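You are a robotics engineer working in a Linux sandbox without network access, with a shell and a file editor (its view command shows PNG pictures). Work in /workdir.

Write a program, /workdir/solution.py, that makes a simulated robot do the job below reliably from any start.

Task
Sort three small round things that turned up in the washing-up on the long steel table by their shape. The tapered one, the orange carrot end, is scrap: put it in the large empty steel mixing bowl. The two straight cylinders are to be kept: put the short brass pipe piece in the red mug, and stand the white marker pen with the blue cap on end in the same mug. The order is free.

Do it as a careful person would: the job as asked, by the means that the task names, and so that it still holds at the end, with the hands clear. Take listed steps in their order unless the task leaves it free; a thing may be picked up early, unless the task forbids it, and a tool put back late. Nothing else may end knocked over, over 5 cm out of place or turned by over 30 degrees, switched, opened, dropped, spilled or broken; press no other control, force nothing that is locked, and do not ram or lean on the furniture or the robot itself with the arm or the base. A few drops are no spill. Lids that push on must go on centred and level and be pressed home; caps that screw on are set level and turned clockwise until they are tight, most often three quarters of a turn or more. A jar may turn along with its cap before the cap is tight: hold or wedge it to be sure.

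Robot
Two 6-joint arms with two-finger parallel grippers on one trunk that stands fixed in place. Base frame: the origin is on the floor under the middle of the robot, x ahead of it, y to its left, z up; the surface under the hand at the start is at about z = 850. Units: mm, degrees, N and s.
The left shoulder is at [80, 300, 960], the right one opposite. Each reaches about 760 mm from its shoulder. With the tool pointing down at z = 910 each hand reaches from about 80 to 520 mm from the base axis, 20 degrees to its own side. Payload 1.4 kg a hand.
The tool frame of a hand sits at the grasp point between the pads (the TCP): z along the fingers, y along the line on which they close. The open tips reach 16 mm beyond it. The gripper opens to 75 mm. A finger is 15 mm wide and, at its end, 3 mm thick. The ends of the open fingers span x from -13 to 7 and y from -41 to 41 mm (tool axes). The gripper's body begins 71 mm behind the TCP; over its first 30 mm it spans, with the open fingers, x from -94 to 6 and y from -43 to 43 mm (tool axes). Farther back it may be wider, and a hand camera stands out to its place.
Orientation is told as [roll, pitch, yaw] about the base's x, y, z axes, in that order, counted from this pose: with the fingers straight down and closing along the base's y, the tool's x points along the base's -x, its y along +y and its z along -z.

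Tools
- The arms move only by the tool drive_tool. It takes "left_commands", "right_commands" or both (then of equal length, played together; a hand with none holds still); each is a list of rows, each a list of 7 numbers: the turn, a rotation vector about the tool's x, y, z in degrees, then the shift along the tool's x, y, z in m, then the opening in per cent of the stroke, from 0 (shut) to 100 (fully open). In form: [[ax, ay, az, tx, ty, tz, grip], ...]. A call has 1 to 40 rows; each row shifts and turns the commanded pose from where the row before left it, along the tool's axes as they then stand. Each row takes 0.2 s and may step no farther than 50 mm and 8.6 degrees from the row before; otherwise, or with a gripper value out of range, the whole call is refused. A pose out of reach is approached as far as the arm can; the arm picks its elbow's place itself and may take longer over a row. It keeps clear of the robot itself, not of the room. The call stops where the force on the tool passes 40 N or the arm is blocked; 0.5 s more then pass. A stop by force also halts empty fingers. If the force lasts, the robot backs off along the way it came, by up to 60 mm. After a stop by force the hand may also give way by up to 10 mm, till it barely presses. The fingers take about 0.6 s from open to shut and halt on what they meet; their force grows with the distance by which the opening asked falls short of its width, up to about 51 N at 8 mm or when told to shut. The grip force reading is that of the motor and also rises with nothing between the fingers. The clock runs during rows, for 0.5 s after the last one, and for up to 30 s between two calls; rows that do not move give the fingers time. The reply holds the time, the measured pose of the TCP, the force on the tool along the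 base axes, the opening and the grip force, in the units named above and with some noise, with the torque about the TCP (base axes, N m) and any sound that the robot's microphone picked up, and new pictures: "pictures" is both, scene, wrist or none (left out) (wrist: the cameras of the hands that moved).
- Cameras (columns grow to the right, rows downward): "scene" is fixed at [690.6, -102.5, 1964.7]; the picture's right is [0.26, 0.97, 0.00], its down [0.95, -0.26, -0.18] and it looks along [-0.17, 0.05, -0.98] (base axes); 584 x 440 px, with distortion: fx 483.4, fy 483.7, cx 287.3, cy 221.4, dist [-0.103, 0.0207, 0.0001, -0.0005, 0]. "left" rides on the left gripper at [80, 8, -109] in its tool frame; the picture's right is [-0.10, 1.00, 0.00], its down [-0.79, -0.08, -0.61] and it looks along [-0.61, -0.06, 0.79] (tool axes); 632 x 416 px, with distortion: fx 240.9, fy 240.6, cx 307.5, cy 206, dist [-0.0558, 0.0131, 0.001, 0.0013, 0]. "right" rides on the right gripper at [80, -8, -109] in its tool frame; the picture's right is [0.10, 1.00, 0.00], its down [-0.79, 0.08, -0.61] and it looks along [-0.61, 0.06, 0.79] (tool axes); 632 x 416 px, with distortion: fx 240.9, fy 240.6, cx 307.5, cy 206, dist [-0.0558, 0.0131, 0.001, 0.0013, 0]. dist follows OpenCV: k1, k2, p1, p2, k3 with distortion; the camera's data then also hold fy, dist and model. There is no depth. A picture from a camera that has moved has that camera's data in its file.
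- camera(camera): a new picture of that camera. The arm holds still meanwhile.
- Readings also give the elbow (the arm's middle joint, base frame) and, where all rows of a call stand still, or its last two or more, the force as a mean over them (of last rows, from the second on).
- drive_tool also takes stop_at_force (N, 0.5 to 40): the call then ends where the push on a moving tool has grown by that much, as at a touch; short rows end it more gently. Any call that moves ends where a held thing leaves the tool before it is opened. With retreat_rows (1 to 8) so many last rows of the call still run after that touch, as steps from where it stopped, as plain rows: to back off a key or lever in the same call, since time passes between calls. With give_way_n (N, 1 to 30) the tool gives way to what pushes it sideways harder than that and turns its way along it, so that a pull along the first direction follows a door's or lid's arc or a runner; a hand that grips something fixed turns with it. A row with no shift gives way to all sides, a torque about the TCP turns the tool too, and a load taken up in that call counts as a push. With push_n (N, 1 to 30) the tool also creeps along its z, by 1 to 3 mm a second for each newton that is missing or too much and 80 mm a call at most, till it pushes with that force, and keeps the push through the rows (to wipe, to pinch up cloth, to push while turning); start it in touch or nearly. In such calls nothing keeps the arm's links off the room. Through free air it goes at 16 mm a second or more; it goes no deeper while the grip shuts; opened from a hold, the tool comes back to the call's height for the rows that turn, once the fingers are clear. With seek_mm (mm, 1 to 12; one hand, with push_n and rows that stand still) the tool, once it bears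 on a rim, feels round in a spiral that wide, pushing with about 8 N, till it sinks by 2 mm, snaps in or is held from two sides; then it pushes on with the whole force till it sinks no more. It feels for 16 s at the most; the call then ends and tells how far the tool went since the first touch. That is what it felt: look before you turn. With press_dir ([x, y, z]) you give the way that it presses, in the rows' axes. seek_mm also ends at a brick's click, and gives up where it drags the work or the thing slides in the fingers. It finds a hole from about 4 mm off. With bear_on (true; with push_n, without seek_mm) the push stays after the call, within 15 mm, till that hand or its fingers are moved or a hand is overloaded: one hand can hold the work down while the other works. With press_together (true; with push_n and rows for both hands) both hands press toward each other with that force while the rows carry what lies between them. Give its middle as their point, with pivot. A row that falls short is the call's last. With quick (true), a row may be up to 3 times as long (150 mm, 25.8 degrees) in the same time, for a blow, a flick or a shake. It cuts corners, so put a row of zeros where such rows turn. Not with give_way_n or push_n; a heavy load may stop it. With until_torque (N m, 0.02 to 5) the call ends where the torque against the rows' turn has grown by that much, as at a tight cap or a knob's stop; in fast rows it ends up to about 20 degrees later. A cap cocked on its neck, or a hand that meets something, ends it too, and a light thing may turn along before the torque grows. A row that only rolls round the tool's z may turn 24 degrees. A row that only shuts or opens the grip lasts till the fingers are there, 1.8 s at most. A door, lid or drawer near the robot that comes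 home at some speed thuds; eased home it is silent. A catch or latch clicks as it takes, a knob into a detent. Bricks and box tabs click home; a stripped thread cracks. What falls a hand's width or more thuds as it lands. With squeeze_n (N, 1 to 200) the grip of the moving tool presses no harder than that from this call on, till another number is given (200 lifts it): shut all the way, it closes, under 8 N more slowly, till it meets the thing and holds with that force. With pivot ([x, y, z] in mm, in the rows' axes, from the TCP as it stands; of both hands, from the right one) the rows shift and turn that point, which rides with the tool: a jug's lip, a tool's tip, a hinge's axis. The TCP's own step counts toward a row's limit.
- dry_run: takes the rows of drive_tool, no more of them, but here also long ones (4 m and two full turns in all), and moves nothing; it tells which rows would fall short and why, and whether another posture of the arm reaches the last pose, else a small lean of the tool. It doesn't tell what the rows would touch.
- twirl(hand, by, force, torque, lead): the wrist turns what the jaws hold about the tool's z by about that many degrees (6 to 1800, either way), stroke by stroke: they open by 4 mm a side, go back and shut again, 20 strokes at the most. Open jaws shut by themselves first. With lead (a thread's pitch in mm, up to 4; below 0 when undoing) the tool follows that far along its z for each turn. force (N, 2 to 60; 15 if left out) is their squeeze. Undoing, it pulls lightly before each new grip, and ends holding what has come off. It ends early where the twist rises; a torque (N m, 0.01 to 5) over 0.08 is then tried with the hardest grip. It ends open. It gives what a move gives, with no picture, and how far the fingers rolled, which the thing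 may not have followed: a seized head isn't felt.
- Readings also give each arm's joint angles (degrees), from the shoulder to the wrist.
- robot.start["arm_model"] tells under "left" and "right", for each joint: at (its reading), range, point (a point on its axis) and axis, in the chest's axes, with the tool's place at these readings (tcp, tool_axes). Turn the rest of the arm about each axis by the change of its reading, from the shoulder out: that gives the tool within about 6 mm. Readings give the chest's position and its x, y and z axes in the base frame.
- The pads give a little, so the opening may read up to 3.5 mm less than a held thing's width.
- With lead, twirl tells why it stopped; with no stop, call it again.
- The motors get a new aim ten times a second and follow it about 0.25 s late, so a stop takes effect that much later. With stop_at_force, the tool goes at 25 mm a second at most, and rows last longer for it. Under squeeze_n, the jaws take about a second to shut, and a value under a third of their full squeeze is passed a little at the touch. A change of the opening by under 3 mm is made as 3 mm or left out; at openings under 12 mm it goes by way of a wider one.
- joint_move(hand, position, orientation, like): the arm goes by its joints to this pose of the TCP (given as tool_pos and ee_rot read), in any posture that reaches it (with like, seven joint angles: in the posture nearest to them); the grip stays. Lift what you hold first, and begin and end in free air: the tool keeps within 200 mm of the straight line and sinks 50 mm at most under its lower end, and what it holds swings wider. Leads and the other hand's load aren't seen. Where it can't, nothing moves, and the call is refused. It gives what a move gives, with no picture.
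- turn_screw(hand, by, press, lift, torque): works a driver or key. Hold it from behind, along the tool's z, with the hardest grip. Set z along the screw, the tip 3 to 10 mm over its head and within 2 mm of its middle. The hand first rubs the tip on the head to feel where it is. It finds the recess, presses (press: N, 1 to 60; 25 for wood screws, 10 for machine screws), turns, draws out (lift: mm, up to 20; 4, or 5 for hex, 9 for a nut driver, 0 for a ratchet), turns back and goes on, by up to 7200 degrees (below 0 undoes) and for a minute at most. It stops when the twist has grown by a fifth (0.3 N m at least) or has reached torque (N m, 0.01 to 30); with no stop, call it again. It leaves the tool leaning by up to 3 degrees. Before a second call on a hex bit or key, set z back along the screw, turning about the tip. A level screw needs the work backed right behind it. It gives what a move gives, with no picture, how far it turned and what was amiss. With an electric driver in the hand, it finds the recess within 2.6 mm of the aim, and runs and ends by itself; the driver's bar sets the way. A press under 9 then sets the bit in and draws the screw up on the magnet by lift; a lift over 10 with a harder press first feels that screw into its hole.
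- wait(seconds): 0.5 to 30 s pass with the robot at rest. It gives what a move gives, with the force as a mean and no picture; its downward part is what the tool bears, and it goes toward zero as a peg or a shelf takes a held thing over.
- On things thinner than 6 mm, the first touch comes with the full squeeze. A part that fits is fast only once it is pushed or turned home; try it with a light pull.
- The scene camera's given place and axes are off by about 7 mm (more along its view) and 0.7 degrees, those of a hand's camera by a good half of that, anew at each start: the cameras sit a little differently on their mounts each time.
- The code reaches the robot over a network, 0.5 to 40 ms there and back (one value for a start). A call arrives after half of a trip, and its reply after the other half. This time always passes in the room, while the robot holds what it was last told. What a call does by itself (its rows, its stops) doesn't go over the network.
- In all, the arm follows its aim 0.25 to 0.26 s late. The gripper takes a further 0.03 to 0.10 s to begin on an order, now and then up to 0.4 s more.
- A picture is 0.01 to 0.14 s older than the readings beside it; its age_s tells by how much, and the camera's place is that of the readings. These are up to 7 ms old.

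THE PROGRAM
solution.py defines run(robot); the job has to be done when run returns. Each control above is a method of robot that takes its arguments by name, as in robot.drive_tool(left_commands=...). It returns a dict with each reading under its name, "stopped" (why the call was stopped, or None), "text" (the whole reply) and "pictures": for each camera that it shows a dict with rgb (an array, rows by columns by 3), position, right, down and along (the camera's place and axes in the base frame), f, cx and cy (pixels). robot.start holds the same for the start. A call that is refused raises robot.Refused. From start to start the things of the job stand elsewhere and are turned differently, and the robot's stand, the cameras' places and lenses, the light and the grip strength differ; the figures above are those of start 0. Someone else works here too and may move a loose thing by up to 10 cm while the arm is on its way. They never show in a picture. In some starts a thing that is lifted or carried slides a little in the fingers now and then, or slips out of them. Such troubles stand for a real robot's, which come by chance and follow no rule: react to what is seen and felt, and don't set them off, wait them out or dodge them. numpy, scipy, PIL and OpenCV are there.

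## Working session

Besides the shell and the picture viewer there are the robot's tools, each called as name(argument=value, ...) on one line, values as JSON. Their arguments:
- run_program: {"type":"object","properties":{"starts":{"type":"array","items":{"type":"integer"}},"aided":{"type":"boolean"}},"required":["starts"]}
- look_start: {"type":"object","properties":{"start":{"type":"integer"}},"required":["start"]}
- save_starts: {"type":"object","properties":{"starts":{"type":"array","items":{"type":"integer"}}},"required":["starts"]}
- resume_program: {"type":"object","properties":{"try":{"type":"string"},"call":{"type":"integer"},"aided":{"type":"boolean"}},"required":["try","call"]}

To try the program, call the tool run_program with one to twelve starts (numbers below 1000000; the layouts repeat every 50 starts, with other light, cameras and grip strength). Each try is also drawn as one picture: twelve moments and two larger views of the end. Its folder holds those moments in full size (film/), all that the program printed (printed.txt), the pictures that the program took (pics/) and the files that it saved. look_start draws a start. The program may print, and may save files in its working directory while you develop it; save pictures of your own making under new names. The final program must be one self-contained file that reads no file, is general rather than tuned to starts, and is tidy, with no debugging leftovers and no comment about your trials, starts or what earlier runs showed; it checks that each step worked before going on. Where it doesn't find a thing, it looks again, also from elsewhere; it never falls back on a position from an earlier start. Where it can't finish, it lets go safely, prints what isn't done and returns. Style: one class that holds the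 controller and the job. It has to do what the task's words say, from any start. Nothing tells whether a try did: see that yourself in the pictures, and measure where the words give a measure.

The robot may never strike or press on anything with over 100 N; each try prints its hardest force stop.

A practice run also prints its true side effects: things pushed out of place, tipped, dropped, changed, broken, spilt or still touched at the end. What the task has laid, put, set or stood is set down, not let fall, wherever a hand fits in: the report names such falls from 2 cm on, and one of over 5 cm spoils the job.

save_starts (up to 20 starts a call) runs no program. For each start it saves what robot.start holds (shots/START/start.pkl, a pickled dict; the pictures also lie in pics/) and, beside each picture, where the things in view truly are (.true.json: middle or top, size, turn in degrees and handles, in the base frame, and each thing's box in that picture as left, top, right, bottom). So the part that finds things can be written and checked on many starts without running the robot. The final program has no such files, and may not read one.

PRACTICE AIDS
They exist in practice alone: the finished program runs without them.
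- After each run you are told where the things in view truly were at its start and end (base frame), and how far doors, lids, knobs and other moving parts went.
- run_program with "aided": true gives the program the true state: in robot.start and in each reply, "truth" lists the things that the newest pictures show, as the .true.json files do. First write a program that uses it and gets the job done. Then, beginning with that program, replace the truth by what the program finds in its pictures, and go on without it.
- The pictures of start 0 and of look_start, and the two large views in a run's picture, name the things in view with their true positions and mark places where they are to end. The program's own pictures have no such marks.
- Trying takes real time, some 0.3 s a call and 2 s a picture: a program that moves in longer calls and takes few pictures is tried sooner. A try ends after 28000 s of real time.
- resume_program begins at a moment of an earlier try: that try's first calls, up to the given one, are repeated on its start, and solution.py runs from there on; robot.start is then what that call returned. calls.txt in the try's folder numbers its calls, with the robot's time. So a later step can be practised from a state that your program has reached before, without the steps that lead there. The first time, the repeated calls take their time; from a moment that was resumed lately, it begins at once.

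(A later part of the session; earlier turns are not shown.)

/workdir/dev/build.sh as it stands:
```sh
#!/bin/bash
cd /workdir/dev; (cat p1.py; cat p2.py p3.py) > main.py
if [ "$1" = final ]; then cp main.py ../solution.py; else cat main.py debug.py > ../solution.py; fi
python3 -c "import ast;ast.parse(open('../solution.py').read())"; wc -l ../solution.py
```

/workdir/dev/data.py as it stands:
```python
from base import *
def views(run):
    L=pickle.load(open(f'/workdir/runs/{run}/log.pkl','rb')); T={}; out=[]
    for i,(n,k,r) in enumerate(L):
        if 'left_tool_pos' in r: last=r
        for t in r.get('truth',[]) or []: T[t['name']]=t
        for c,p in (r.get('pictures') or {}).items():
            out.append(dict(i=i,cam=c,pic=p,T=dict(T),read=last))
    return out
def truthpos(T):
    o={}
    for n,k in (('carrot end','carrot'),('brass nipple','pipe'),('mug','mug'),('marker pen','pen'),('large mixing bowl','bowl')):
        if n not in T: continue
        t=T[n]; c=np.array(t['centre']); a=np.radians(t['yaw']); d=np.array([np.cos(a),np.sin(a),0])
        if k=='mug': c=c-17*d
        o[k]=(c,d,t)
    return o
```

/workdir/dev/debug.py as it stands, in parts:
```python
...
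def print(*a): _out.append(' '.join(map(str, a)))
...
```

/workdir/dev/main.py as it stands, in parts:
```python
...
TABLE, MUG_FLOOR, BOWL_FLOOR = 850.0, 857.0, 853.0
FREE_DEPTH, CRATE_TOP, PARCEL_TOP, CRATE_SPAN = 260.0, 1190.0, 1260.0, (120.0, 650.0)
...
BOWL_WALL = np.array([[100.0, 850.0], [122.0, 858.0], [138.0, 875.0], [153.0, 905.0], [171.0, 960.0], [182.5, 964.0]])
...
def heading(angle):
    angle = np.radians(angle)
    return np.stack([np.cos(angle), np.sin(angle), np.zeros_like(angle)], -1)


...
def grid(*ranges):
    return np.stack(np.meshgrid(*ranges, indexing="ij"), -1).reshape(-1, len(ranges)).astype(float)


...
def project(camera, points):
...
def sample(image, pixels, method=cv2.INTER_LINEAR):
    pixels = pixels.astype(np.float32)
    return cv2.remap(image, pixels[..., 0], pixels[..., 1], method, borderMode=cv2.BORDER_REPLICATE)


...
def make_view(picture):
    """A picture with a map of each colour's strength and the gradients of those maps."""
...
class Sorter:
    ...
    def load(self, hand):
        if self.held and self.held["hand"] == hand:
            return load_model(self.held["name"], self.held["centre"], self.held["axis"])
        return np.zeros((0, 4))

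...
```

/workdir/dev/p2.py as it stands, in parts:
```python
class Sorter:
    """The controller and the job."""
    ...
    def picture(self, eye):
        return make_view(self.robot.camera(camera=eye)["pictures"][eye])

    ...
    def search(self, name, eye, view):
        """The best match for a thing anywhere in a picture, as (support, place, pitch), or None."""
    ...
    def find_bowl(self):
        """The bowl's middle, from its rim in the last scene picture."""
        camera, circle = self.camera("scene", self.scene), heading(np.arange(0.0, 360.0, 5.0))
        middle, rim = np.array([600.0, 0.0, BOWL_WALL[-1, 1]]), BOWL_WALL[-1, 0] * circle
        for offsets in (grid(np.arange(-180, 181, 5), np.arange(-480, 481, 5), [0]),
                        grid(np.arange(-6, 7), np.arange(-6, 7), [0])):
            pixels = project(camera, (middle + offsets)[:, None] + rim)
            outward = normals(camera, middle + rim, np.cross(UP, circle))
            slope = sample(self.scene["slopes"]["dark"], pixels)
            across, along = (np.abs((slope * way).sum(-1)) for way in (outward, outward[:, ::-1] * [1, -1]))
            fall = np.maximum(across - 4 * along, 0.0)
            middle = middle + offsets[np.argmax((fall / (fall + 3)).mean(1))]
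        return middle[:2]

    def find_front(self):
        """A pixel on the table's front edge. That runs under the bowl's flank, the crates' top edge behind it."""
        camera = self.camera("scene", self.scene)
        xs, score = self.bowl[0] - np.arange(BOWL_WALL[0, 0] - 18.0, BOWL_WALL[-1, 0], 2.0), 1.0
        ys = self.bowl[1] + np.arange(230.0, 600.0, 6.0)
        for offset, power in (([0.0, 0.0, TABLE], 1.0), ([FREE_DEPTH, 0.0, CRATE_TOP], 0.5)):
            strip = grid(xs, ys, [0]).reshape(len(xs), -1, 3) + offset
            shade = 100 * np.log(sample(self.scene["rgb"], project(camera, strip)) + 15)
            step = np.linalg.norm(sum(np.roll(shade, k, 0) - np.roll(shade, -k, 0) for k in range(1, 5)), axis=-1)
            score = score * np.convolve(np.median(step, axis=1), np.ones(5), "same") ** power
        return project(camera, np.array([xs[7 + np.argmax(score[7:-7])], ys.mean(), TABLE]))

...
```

View /workdir/dev/m1.png

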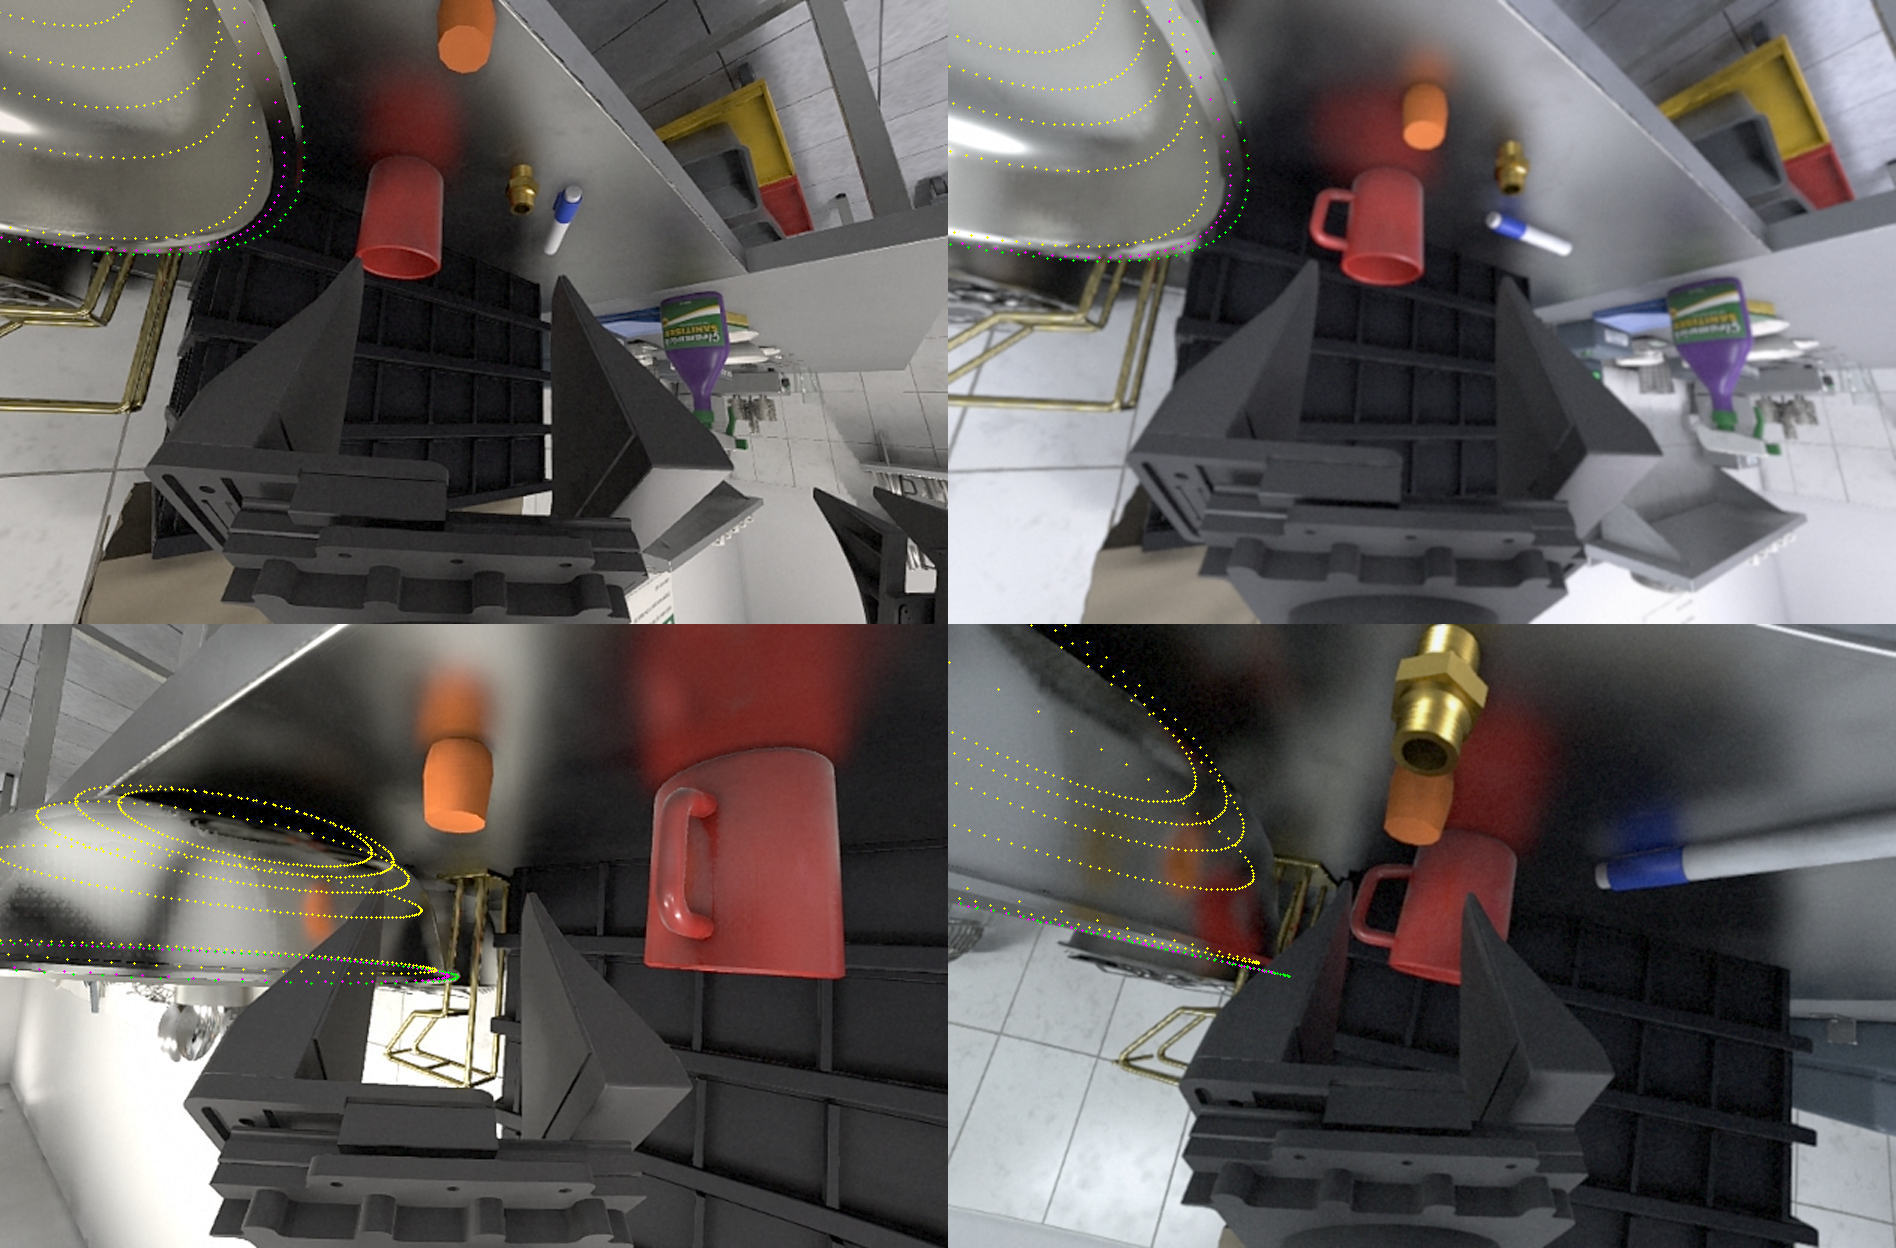

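```bash
cd /workdir/dev && cat tmc.py; grep -n "BOWL_WALL" p1.py p2.py p3.py; grep -h -i "bowl" ../runs/02[4578]*/printed.txt | head -20; ls ../runs/028_start82
```

```text
exec(open('tplan.py').read().split("if __name__")[0])
mode,seed,N=sys.argv[1],int(sys.argv[2]),int(sys.argv[3])
rg=np.random.default_rng(seed); shots=sorted(map(int,os.listdir('../shots')))
for i in range(N):
    s=shots[rg.integers(len(shots))]; S=setup(s)
    name=['pipe','carrot','pen','mug'][rg.integers(4)] if mode=='move' else ['pipe','pipe','carrot','pen'][rg.integers(4)]
    old=S.state[SLOTS[name]].copy(); pitch=S.pitch[name]
    for _ in range(300):
        d=rg.uniform(25,100) if mode=='move' else rg.uniform(0,90)
        pl=old+np.r_[d*heading(rg.uniform(0,360))[:2],0 if mode=='move' else rg.uniform(0,360)]
        if mode!='move': pitch=0
        c,a=S.pose(name,pl,pitch); pts=load_model(name,c,a)[:,:3]
        room=min(g(pts).min() for k,g in S.obstacles().items() if k not in (name,'table') and not (name=='mug' and k=='handle'))
        if room>(15 if mode=='move' else 0) and c[0]-S.front>(40 if name=='mug' else 12) and np.linalg.norm(c[:2]-S.bowl)>150: break
    else: continue
    S.place_anew(name,pl,pitch); t0=time.time(); 
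    for sb in (0,2,4):
        S.setbacks=sb
        try: line=sim(S)
        except TypeError: line=' FAIL setdown'
        if 'FAIL' not in line: break
    print(i,s,name,pl,f"front={S.front:.0f} room={room:.0f} mug={S.pose('mug')[0][:2]} sb={sb} relays={line.count('>')} {time.time()-t0:.0f}s",line[line.find('FAIL'):] if 'FAIL' in line else '',flush=True)
p1.py:50:BOWL_WALL = np.array([[100.0, 850.0], [122.0, 858.0], [138.0, 875.0], [153.0, 905.0], [171.0, 960.0], [182.5, 964.0]])
p2.py:207:        keep &= (spots[:, 1] > self.bowl[1] - BOWL_WALL[-1, 0]) & (spots[:, 1] < 520 + slack)
p2.py:382:        middle, rim = np.array([600.0, 0.0, BOWL_WALL[-1, 1]]), BOWL_WALL[-1, 0] * circle
p2.py:396:        xs, score = self.bowl[0] - np.arange(BOWL_WALL[0, 0] - 18.0, BOWL_WALL[-1, 0], 2.0), 1.0
p3.py:14:                "bowl": partial(wall_gap, middle=self.bowl, profile=BOWL_WALL)}
p3.py:209:        outside = np.linalg.norm(spots[:, :2] - self.bowl, axis=1) > BOWL_WALL[-1, 0]
p3.py:519:        return name in self.pitch and np.linalg.norm(self.pose(name)[0][:2] - self.bowl) < BOWL_WALL[3, 0]
p3.py:731:                if 0 < np.linalg.norm(outward) - BOWL_WALL[-1, 0] < 160:
Not done: the carrot is not in the bowl.
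calls.txt
film
film.png
log.pkl
out.txt
pics
printed.txt
solution.py
```

```bash
cd /workdir/dev && cat > /tmp/bm.py <<'EOF'
import pickle,glob,numpy as np,os
for d in sorted(glob.glob('../runs/02[1-8]_*')):
    if not os.path.exists(d+'/log.pkl'): continue
    L=pickle.load(open(d+'/log.pkl','rb')); n=-1; last=None; out=[]
    for name,k,r in L:
        if name=='look': continue
        n+=1
        for t in r.get('truth') or []:
            if 'bowl' in t['name']:
                c=np.array(t['centre'])
                if last is not None and np.abs(c-last).max()>0.9: out.append((n,(c-last)[:2].tolist()))
                last=c
    if out: print(d,out)
EOF
python3 /tmp/bm.py
```

```text
../runs/021_start52 [(98, [0.0, -1.0])]
../runs/024_start69 [(45, [0.0, 1.0])]
../runs/027_start135 [(100, [1.0, -1.0]), (102, [0.0, -1.0]), (104, [1.0, -2.0]), (105, [1.0, -1.0])]
../runs/027_start35 [(142, [-2.0, -1.0]), (143, [-1.0, 0.0]), (156, [1.0, -1.0]), (159, [0.0, -1.0])]
../runs/027_start85 [(116, [1.0, -1.0]), (117, [0.0, -1.0]), (123, [0.0, -1.0]), (124, [-1.0, 0.0])]
```

```bash
cd /workdir/dev && python3 - <<'EOF'
import re
s=open('p1.py').read()
s=s.replace("BOWL_WALL = np.array([[100.0, 850.0], [122.0, 858.0], [138.0, 875.0], [153.0, 905.0], [171.0, 960.0], [182.5, 964.0]])",
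"BOWL_WALL = np.array([[100.0, 850.0], [125.0, 858.0], [142.0, 875.0], [158.0, 905.0], [176.0, 960.0], [187.0, 964.0]])\nRIM_EDGES = np.array([183.0, 193.0])")
open('p1.py','w').write(s)
s=open('p2.py').read()
old=s[s.index('        """The bowl\'s middle, from its rim'):s.index("        for offsets in (grid(np.arange(-180")]
new='''        """The bowl's middle, from both edges of its rim in the last scene picture."""
        camera, circle = self.camera("scene", self.scene), heading(np.arange(0.0, 720.0, 5.0))
        middle, rim = np.array([600.0, 0.0, BOWL_WALL[-1, 1]]), np.repeat(RIM_EDGES, len(circle) // 2)[:, None] * circle
'''
s=s.replace(old,new)
open('p2.py','w').write(s)
s=open('p3.py').read()
s=s.replace("< BOWL_WALL[3, 0]","< BOWL_WALL[2, 0]")
open('p3.py','w').write(s)
EOF
./build.sh; cat > /tmp/f2.py <<'EOF'
import pickle,json,os,time,sys,numpy as np,re
exec(open('main.py').read())
from data import truthpos
np.set_printoptions(precision=1,suppress=True,linewidth=200)
class Rb: pass
err={}
for l in open('a.txt').readlines()+open('b.txt').readlines():
    m=re.search(r'mug\[\s*(\S+)\s+(\S+?)\s*\]',l); b=re.search(r'bowl\[\s*(\S+)\s+(\S+?)\s*\]',l)
    err[int(l.split()[1])]=np.array([float(m[1])+float(b[1]),float(m[2])+float(b[2])])
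B=[];F=[]
for s in sorted(err):
    st=pickle.load(open(f'../shots/{s}/start.pkl','rb')); rb=Rb(); rb.start=st; S=Sorter(rb)
    T=truthpos({t['name']:t for c in ('left','right','scene') for t in json.load(open(f'../shots/{s}/pics/000_{c}.true.json'))['things']})
    S.scene=make_view(st['pictures']['scene']); S.bowl=S.find_bowl(); b=T['bowl'][0][:2]+err[s]; B.append(S.bowl-b)
    camera=S.camera('scene',S.scene); self=S
    xs, score = self.bowl[0] - np.arange(BOWL_WALL[0, 0] - 18.0, BOWL_WALL[-1, 0], 2.0), 1.0
    ys = self.bowl[1] + np.arange(230.0, 600.0, 6.0)
    for offset, power in (([0.0, 0.0, TABLE], 1.0), ([FREE_DEPTH, 0.0, CRATE_TOP], 0.5)):
        strip = grid(xs, ys, [0]).reshape(len(xs), -1, 3) + offset
        shade = 100 * np.log(sample(self.scene["rgb"], project(camera, strip)) + 15)
        step = np.linalg.norm(sum(np.roll(shade, k, 0) - np.roll(shade, -k, 0) for k in range(1, 5)), axis=-1)
        score = score * np.convolve(np.median(step, axis=1), np.ones(5), "same") ** power
    F.append([s]+[xs[7+np.argmax((score*np.exp((xs-xs[0])/L))[7:-7])]-(b[0]-108) for L in (1e9,80,40,25)])
B=np.array(B); n=np.linalg.norm(B,axis=1); print(B.mean(0),B.std(0),np.percentile(n,[50,90,97,100]),np.array(sorted(err))[np.argsort(-n)[:5]])
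F=np.array(F); print(np.percentile(F[:,1:],[0,3,25,50,75,97,100],axis=0).T); print(F[np.argsort(-abs(F[:,1]))[:8]])
EOF
PYTHONPATH=.:$PYTHONPATH python3 /tmp/f2.py
```

```text
1768 ../solution.py
[ 0.2 -0.5] [2.9 2.3] [ 3.   5.6  8.2 11.2] [206 205 102 103 104]
[[-27.   -9.   -3.   -1.    1.    4.5  14. ]
 [ -8.   -6.   -3.    0.    1.    5.   15. ]
 [ -6.   -5.   -2.    0.    2.    9.1  15. ]
 [ -6.   -4.   -1.    1.    3.   14.   15. ]]
[[184. -27.  -5.  -3.  -1.]
 [166.  14.  14.  14.  14.]
 [ 17.  11.  11.  11.  11.]
 [115. -11.   3.   5.   5.]
 [164. -11.   1.   1.   1.]
 [169. -10.  -8.   4.   4.]
 [125.  -8.  -8.  -6.  -6.]
 [206.  -7.  -7.  -5.  -5.]]
```

```bash
cd /workdir/dev && python3 - <<'EOF'
s=open('p2.py').read()
old='''        xs, score = self.bowl[0] - np.arange(BOWL_WALL[0, 0] - 18.0, BOWL_WALL[-1, 0], 2.0), 1.0
        ys = self.bowl[1] + np.arange(230.0, 600.0, 6.0)
'''
new='''        xs = self.bowl[0] - np.arange(BOWL_WALL[0, 0] - 18.0, BOWL_WALL[-1, 0], 2.0)
        ys, score = self.bowl[1] + np.arange(230.0, 600.0, 6.0), np.exp((xs - self.bowl[0]) / 80)
'''
assert old in s
s=s.replace(old,new)
old='''        """A pixel on the table's front edge. That runs under the bowl's flank, the crates' top edge behind it."""
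'''
new='''        """A pixel on the table's front edge, the first clear line from the bowl's foot towards the robot.

        The crates' top edge runs behind it.
        """
'''
assert old in s
s=s.replace(old,new)
open('p2.py','w').write(s)
EOF
./build.sh; (timeout 560 python3 tplan.py $(seq 100 2 139 | grep -v -E '120|130|136') 36 > /tmp/pa.txt 2>&1 &) ; timeout 560 python3 tplan.py $(seq 101 2 139 | grep -v -E '109|133|135') 33 35 > /tmp/pb.txt 2>&1; sleep 5; cat /tmp/pa.txt /tmp/pb.txt | sed 's/| W[^|]*//' | cut -c1-330
```

```text
1771 ../solution.py
100  | carrot r sc=23 az=-222 t=-30 y-0.0 / sc=13 az=-240 t=-30 4s | pipe l sc=5 az=-78 t=54 y0.0 / sc=-10 az=-30 t=56 fall=36 2s | pen l sc=17 az=-246 t=-18 y0.0 / sc=16 az=-42 t=68 0s
102  | carrot r sc=12 az=0 t=48 R-8 y0.0 / sc=16 az=18 t=48 3s | pipe l sc=11 az=-78 t=42 y0.0 / sc=-5 az=-24 t=40 fall=24 2s | pen>[540. 225. -90.] l sc=44 az=-26 t=36 y0.0 / sc=13 az=-84 t=34 16s | pen l sc=25 az=-264 t=-12 y0.0 / sc=18 az=6 t=76 1s
104  | carrot r sc=33 az=6 t=30 y0.0 / sc=17 az=12 t=24 5s | pipe l sc=14 az=-78 t=42 y0.0 / sc=-2 az=-24 t=40 fall=24 2s | pen l sc=19 az=-262 t=-12 y0.0 / sc=18 az=6 t=76 1s
106  | carrot r sc=35 az=-6 t=24 y0.0 / sc=18 az=-12 t=24 5s | pipe r sc=8 az=-6 t=48 y0.0 / sc=-8 az=24 t=48 fall=30 2s | pen l sc=24 az=-57 t=12 y0.0 / sc=16 az=-36 t=88 1s
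108  | carrot r sc=33 az=24 t=30 y0.0 / sc=17 az=12 t=24 4s | pipe l sc=8 az=-78 t=48 y0.0 / sc=-8 az=-24 t=48 fall=30 2s | pen l sc=25 az=-120 t=-12 y0.0 / sc=18 az=6 t=76 1s
110  | carrot r sc=18 az=0 t=48 R-8 y0.0 / sc=16 az=18 t=48 4s | pipe l sc=5 az=-78 t=54 y0.0 / sc=-10 az=-24 t=56 fall=36 2s | pen>[490. -50. -90.] l sc=39 az=-4 t=30 y0.0 / sc=16 az=-84 t=28 7s | pen l sc=17 az=76 t=-24 y0.0 / sc=16 az=-48 t=64 1s
112  | carrot r sc=32 az=36 t=36 y0.0 / sc=16 az=24 t=24 4s | pipe l sc=8 az=-60 t=48 y0.0 / sc=-8 az=-24 t=48 fall=30 1s | pen l sc=25 az=-255 t=-12 y0.0 / sc=18 az=6 t=76 1s
114  | carrot r sc=22 az=-216 t=-30 y-0.0 / sc=12 az=-12 t=42 3s | pipe l sc=4 az=-60 t=54 y0.0 / sc=-11 az=-18 t=56 fall=36 2s | pen l sc=18 az=-245 t=-18 y0.0 / sc=17 az=-18 t=68 0s
116  | carrot r sc=32 az=18 t=24 y0.0 / sc=14 az=0 t=30 4s | pipe l sc=1 az=-78 t=54 y0.0 / sc=-14 az=-24 t=64 fall=43 2s | pen l sc=20 az=-40 t=18 y0.0 / sc=14 az=-24 t=88 1s
118  | carrot r sc=35 az=30 t=24 y0.0 / sc=18 az=-6 t=24 4s | pipe l sc=8 az=-78 t=48 y0.0 / sc=-8 az=-24 t=48 fall=30 2s | pen>[510. 350. -90.] l sc=48 az=-24 t=24 y0.0 / sc=14 az=84 t=22 7s | pen l sc=25 az=-96 t=-12 y0.0 / sc=18 az=6 t=76 1s
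122  | carrot r sc=31 az=30 t=42 y0.0 / sc=15 az=18 t=42 3s | pipe l sc=3 az=-60 t=54 y0.0 / sc=-12 az=-24 t=56 fall=36 1s | pen l sc=16 az=-243 t=-24 y0.0 / sc=14 az=-6 t=68 0s
124  | carrot r sc=34 az=42 t=24 y0.0 / sc=18 az=-6 t=24 5s | pipe l sc=8 az=-60 t=48 y0.0 / sc=-8 az=-24 t=48 fall=30 2s | pen l sc=19 az=-122 t=-24 y0.0 / sc=18 az=-54 t=64 0s
126  | carrot r sc=27 az=18 t=48 y0.0 / sc=16 az=18 t=48 3s | pipe l sc=1 az=-78 t=54 y0.0 / sc=-14 az=-18 t=64 fall=43 2s | pen>[540. 250. -90.] l sc=43 az=1 t=48 y0.0 / sc=13 az=-84 t=46 15s | pen l sc=23 az=-254 t=-12 y0.0 / sc=18 az=-42 t=76 1s
128  | carrot r sc=33 az=48 t=30 y0.0 / sc=17 az=12 t=24 3s | pipe r sc=7 az=36 t=48 y0.0 / sc=-9 az=18 t=48 fall=30 1s | pen l sc=18 az=-112 t=-30 y0.0 / sc=13 az=-54 t=64 0s
132  | carrot r sc=35 az=24 t=24 y0.0 / sc=18 az=12 t=24 4s | pipe l sc=12 az=-78 t=42 y0.0 / sc=-4 az=-18 t=40 fall=24 1s | pen l sc=21 az=-115 t=-12 y0.0 / sc=18 az=12 t=76 1s
134  | carrot r sc=31 az=30 t=42 y0.0 / sc=15 az=-6 t=42 2s | pipe l sc=1 az=-78 t=54 y0.0 / sc=-14 az=-24 t=64 fall=43 1s | pen>[540. 350. -90.] l sc=35 az=-58 t=48 y0.0 / sc=13 az=84 t=46 9s | pen l sc=23 az=-106 t=-12 y0.0 / sc=18 az=-36 t=76 1s
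138  | carrot r sc=32 az=24 t=24 y0.0 / sc=14 az=0 t=30 3s | pipe l sc=6 az=-78 t=48 y0.0 / sc=-10 az=-24 t=48 fall=30 1s | pen>[540. 250. -90.] l sc=35 az=-68 t=48 y0.0 / sc=13 az=-84 t=46 9s | pen l sc=23 az=-254 t=-12 y0.0 / sc=18 az=6 t=76 1s
101  | pipe l sc=15 az=-60 t=30 y0.0 / sc=-2 az=-24 t=32 fall=20 3s | carrot r sc=12 az=0 t=48 R-8 y0.0 / sc=16 az=18 t=48 0s | pen>[510. 375. -90.] l sc=46 az=-30 t=24 y0.0 / sc=14 az=84 t=22 6s | pen l sc=23 az=-96 t=-12 y0.0 / sc=16 az=6 t=76 1s
103  | carrot r sc=14 az=-12 t=49 R-16 y0.0 / sc=16 az=18 t=48 3s | pipe l sc=1 az=-78 t=54 y0.0 / sc=-14 az=-24 t=64 fall=43 2s | pen l sc=16 az=-133 t=-12 y0.0 / sc=18 az=-36 t=76 1s
105  | carrot r sc=32 az=30 t=30 y0.0 / sc=17 az=-6 t=30 3s | pipe l sc=5 az=-6 t=54 y0.0 / sc=-10 az=-12 t=56 fall=36 1s | pen>[540. 350. -90.] l sc=43 az=-9 t=48 y0.0 / sc=13 az=84 t=46 14s | pen l sc=23 az=-106 t=-12 y0.0 / sc=18 az=-36 t=76 1s
107  | carrot r sc=35 az=-6 t=24 y0.0 / sc=18 az=-12 t=24 4s | pipe r sc=7 az=6 t=54 y0.0 / sc=-9 az=24 t=48 fall=29 1s | pen>[490. -50. -68.] l sc=43 az=-18 t=24 y0.0 / sc=16 az=-66 t=22 6s | pen r sc=18 az=-216 t=-18 y0.0 / sc=17 az=24 t=68 1s
111  | carrot r sc=18 az=0 t=42 R-8 y0.0 / sc=16 az=-18 t=30 3s | pipe l sc=8 az=-78 t=48 y0.0 / sc=-8 az=-24 t=48 fall=30 2s | pen l sc=18 az=-113 t=-12 y0.0 / sc=18 az=6 t=76 1s
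113  | carrot r sc=35 az=30 t=24 y0.0 / sc=18 az=12 t=24 4s | pipe l sc=8 az=-60 t=48 y0.0 / sc=-8 az=-24 t=48 fall=30 2s | pen l sc=18 az=-249 t=-12 y0.0 / sc=18 az=6 t=76 0s
115  | carrot r sc=35 az=0 t=24 y0.0 / sc=18 az=-6 t=24 5s | pipe l sc=8 az=-78 t=48 y0.0 / sc=-8 az=-24 t=48 fall=30 2s | pen>[510. 350. -90.] l sc=41 az=-58 t=42 y0.0 / sc=14 az=84 t=40 4s | pen l sc=25 az=-96 t=-12 y0.0 / sc=18 az=6 t=76 1s
117  | carrot r sc=25 az=-36 t=48 y0.0 / sc=16 az=18 t=48 3s | pipe l sc=14 az=-60 t=42 y0.0 / sc=-3 az=-24 t=40 fall=24 1s | pen l sc=25 az=-72 t=6 y0.0 / sc=17 az=6 t=88 1s
119  | carrot r sc=15 az=-6 t=43 R-16 y0.0 / sc=16 az=6 t=30 3s | pipe l sc=5 az=-90 t=12 R16 y0.0 / sc=-3 az=-18 t=24 fall=17 2s | pen l sc=12 az=-251 t=-12 y0.0 / sc=12 az=12 t=76 0s
121  | carrot r sc=35 az=12 t=24 y0.0 / sc=18 az=-12 t=24 4s | pipe r sc=7 az=-6 t=48 y0.0 / sc=-9 az=18 t=48 fall=30 2s | pen l sc=13 az=-256 t=-30 y0.0 / sc=12 az=-48 t=68 0s
123  | carrot r sc=19 az=-6 t=48 R-8 y0.0 / sc=16 az=18 t=48 4s | pipe l sc=8 az=-60 t=48 y0.0 / sc=-8 az=-24 t=48 fall=30 2s | pen l sc=10 az=-248 t=-24 y0.0 / sc=18 az=-48 t=64 0s
125  | carrot r sc=35 az=-6 t=24 y0.0 / sc=18 az=-12 t=24 4s | pipe r sc=7 az=36 t=48 y0.0 / sc=-8 az=24 t=48 fall=30 1s | pen l sc=16 az=-129 t=-18 y0.0 / sc=15 az=-30 t=68 0s
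127  | carrot r sc=35 az=30 t=24 y0.0 / sc=18 az=-6 t=24 4s | pipe l sc=8 az=-78 t=48 y0.0 / sc=-8 az=-24 t=48 fall=30 2s | pen>[510. 350. -90.] l sc=48 az=-7 t=24 y0.0 / sc=14 az=84 t=22 6s | pen l sc=25 az=-96 t=-12 y0.0 / sc=18 az=6 t=76 1s
129  | carrot r sc=26 az=-36 t=48 y0.0 / sc=16 az=18 t=48 3s | pipe l sc=8 az=-12 t=48 y0.0 / sc=-8 az=-24 t=48 fall=30 1s | pen l sc=23 az=-56 t=18 y0.0 / sc=14 az=-54 t=88 1s
131  | carrot r sc=33 az=6 t=30 y0.0 / sc=17 az=12 t=24 2s | pipe l sc=8 az=12 t=54 y0.0 / sc=-7 az=-30 t=40 fall=24 1s | pen>[510. 375. -90.] l sc=45 az=-53 t=42 y0.0 / sc=15 az=84 t=40 5s | pen l sc=23 az=-96 t=-12 y0.0 / sc=16 az=0 t=76 1s
137  | carrot r sc=28 az=-42 t=48 y0.0 / sc=16 az=18 t=48 4s | pipe l sc=12 az=-66 t=42 y0.0 / sc=-4 az=-24 t=40 fall=24 2s | pen l sc=23 az=-118 t=-12 y0.0 / sc=18 az=6 t=76 1s
139  | carrot r sc=23 az=-6 t=42 R-8 y0.0 / sc=16 az=-18 t=30 3s | pipe l sc=6 az=-66 t=48 y0.0 / sc=-10 az=-30 t=48 fall=30 2s | pen l sc=7 az=-255 t=-30 y0.0 / sc=15 az=-24 t=60 0s
33  | carrot r sc=14 az=-12 t=49 R-16 y0.0 / sc=16 az=18 t=48 3s | pipe l sc=8 az=-78 t=48 y0.0 / sc=-8 az=-24 t=48 fall=30 2s | pen l sc=22 az=-131 t=-12 y0.0 / sc=18 az=6 t=76 1s
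35  | pipe l sc=14 az=-6 t=42 y0.0 / sc=-2 az=-54 t=40 fall=24 3s | DRAG l sc=35 az=-60 t=36 [ 0. 80.  0.] 9s | carrot>[510.  25.   0.] l sc=46 az=-24 t=49 R-16 y0.0 / sc=18 az=-78 t=48 4s | carrot r sc=29 az=-24 t=48 y0.0 / sc=16 az=18 t=48 2s | DRAG l sc=35 az=-12 t=36 [  0. -80.   0.] 0s | pen l sc=24 az=-51 t=12 y0.0 / sc=16
```

```bash
cd /workdir/dev && for f in p1 p2 p3; do cp $f.py $f.v8; done; cat a.txt b.txt | awk '{split($3,a,"="); print a[2], $2}' | sort -n | awk '{printf "%s:%s ", $2, $1}'; echo
```

```text
102:-435 134:-369 203:-368 3:-328 155:-293 111:-291 14:-280 11:-247 28:-247 118:-245 117:-244 138:-233 158:-233 183:-231 139:-223 33:-211 8:-186 202:-180 151:-179 103:-178 20:-171 188:-170 105:-168 187:-161 15:-156 171:-151 37:-140 156:-139 18:-137 165:-136 128:-131 13:-130 101:-127 113:-123 174:-114 152:-110 173:-107 207:-106 157:-100 121:-97 126:-93 2:-91 119:-82 21:-78 167:-73 150:-72 10:-67 125:-66 164:-56 39:-50 184:-44 115:-40 182:-31 19:-16 201:-13 163:-9 186:-5 25:-2 179:9 24:15 129:23 204:25 110:26 4:26 23:27 114:53 5:67 166:69 107:70 32:82 34:83 108:88 100:91 1:100 17:116 106:117 185:117 12:118 154:121 26:125 38:133 122:135 175:144 189:144 160:147 162:150 116:156 132:157 177:157 153:163 22:163 181:164 36:168 6:173 205:189 127:198 27:202 206:213 178:214 176:225 161:226 35:229 169:230 0:233 131:245 168:245 31:258 16:261 29:267 137:273 123:278 112:286 172:289 7:301 104:334 124:340 200:357 
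```

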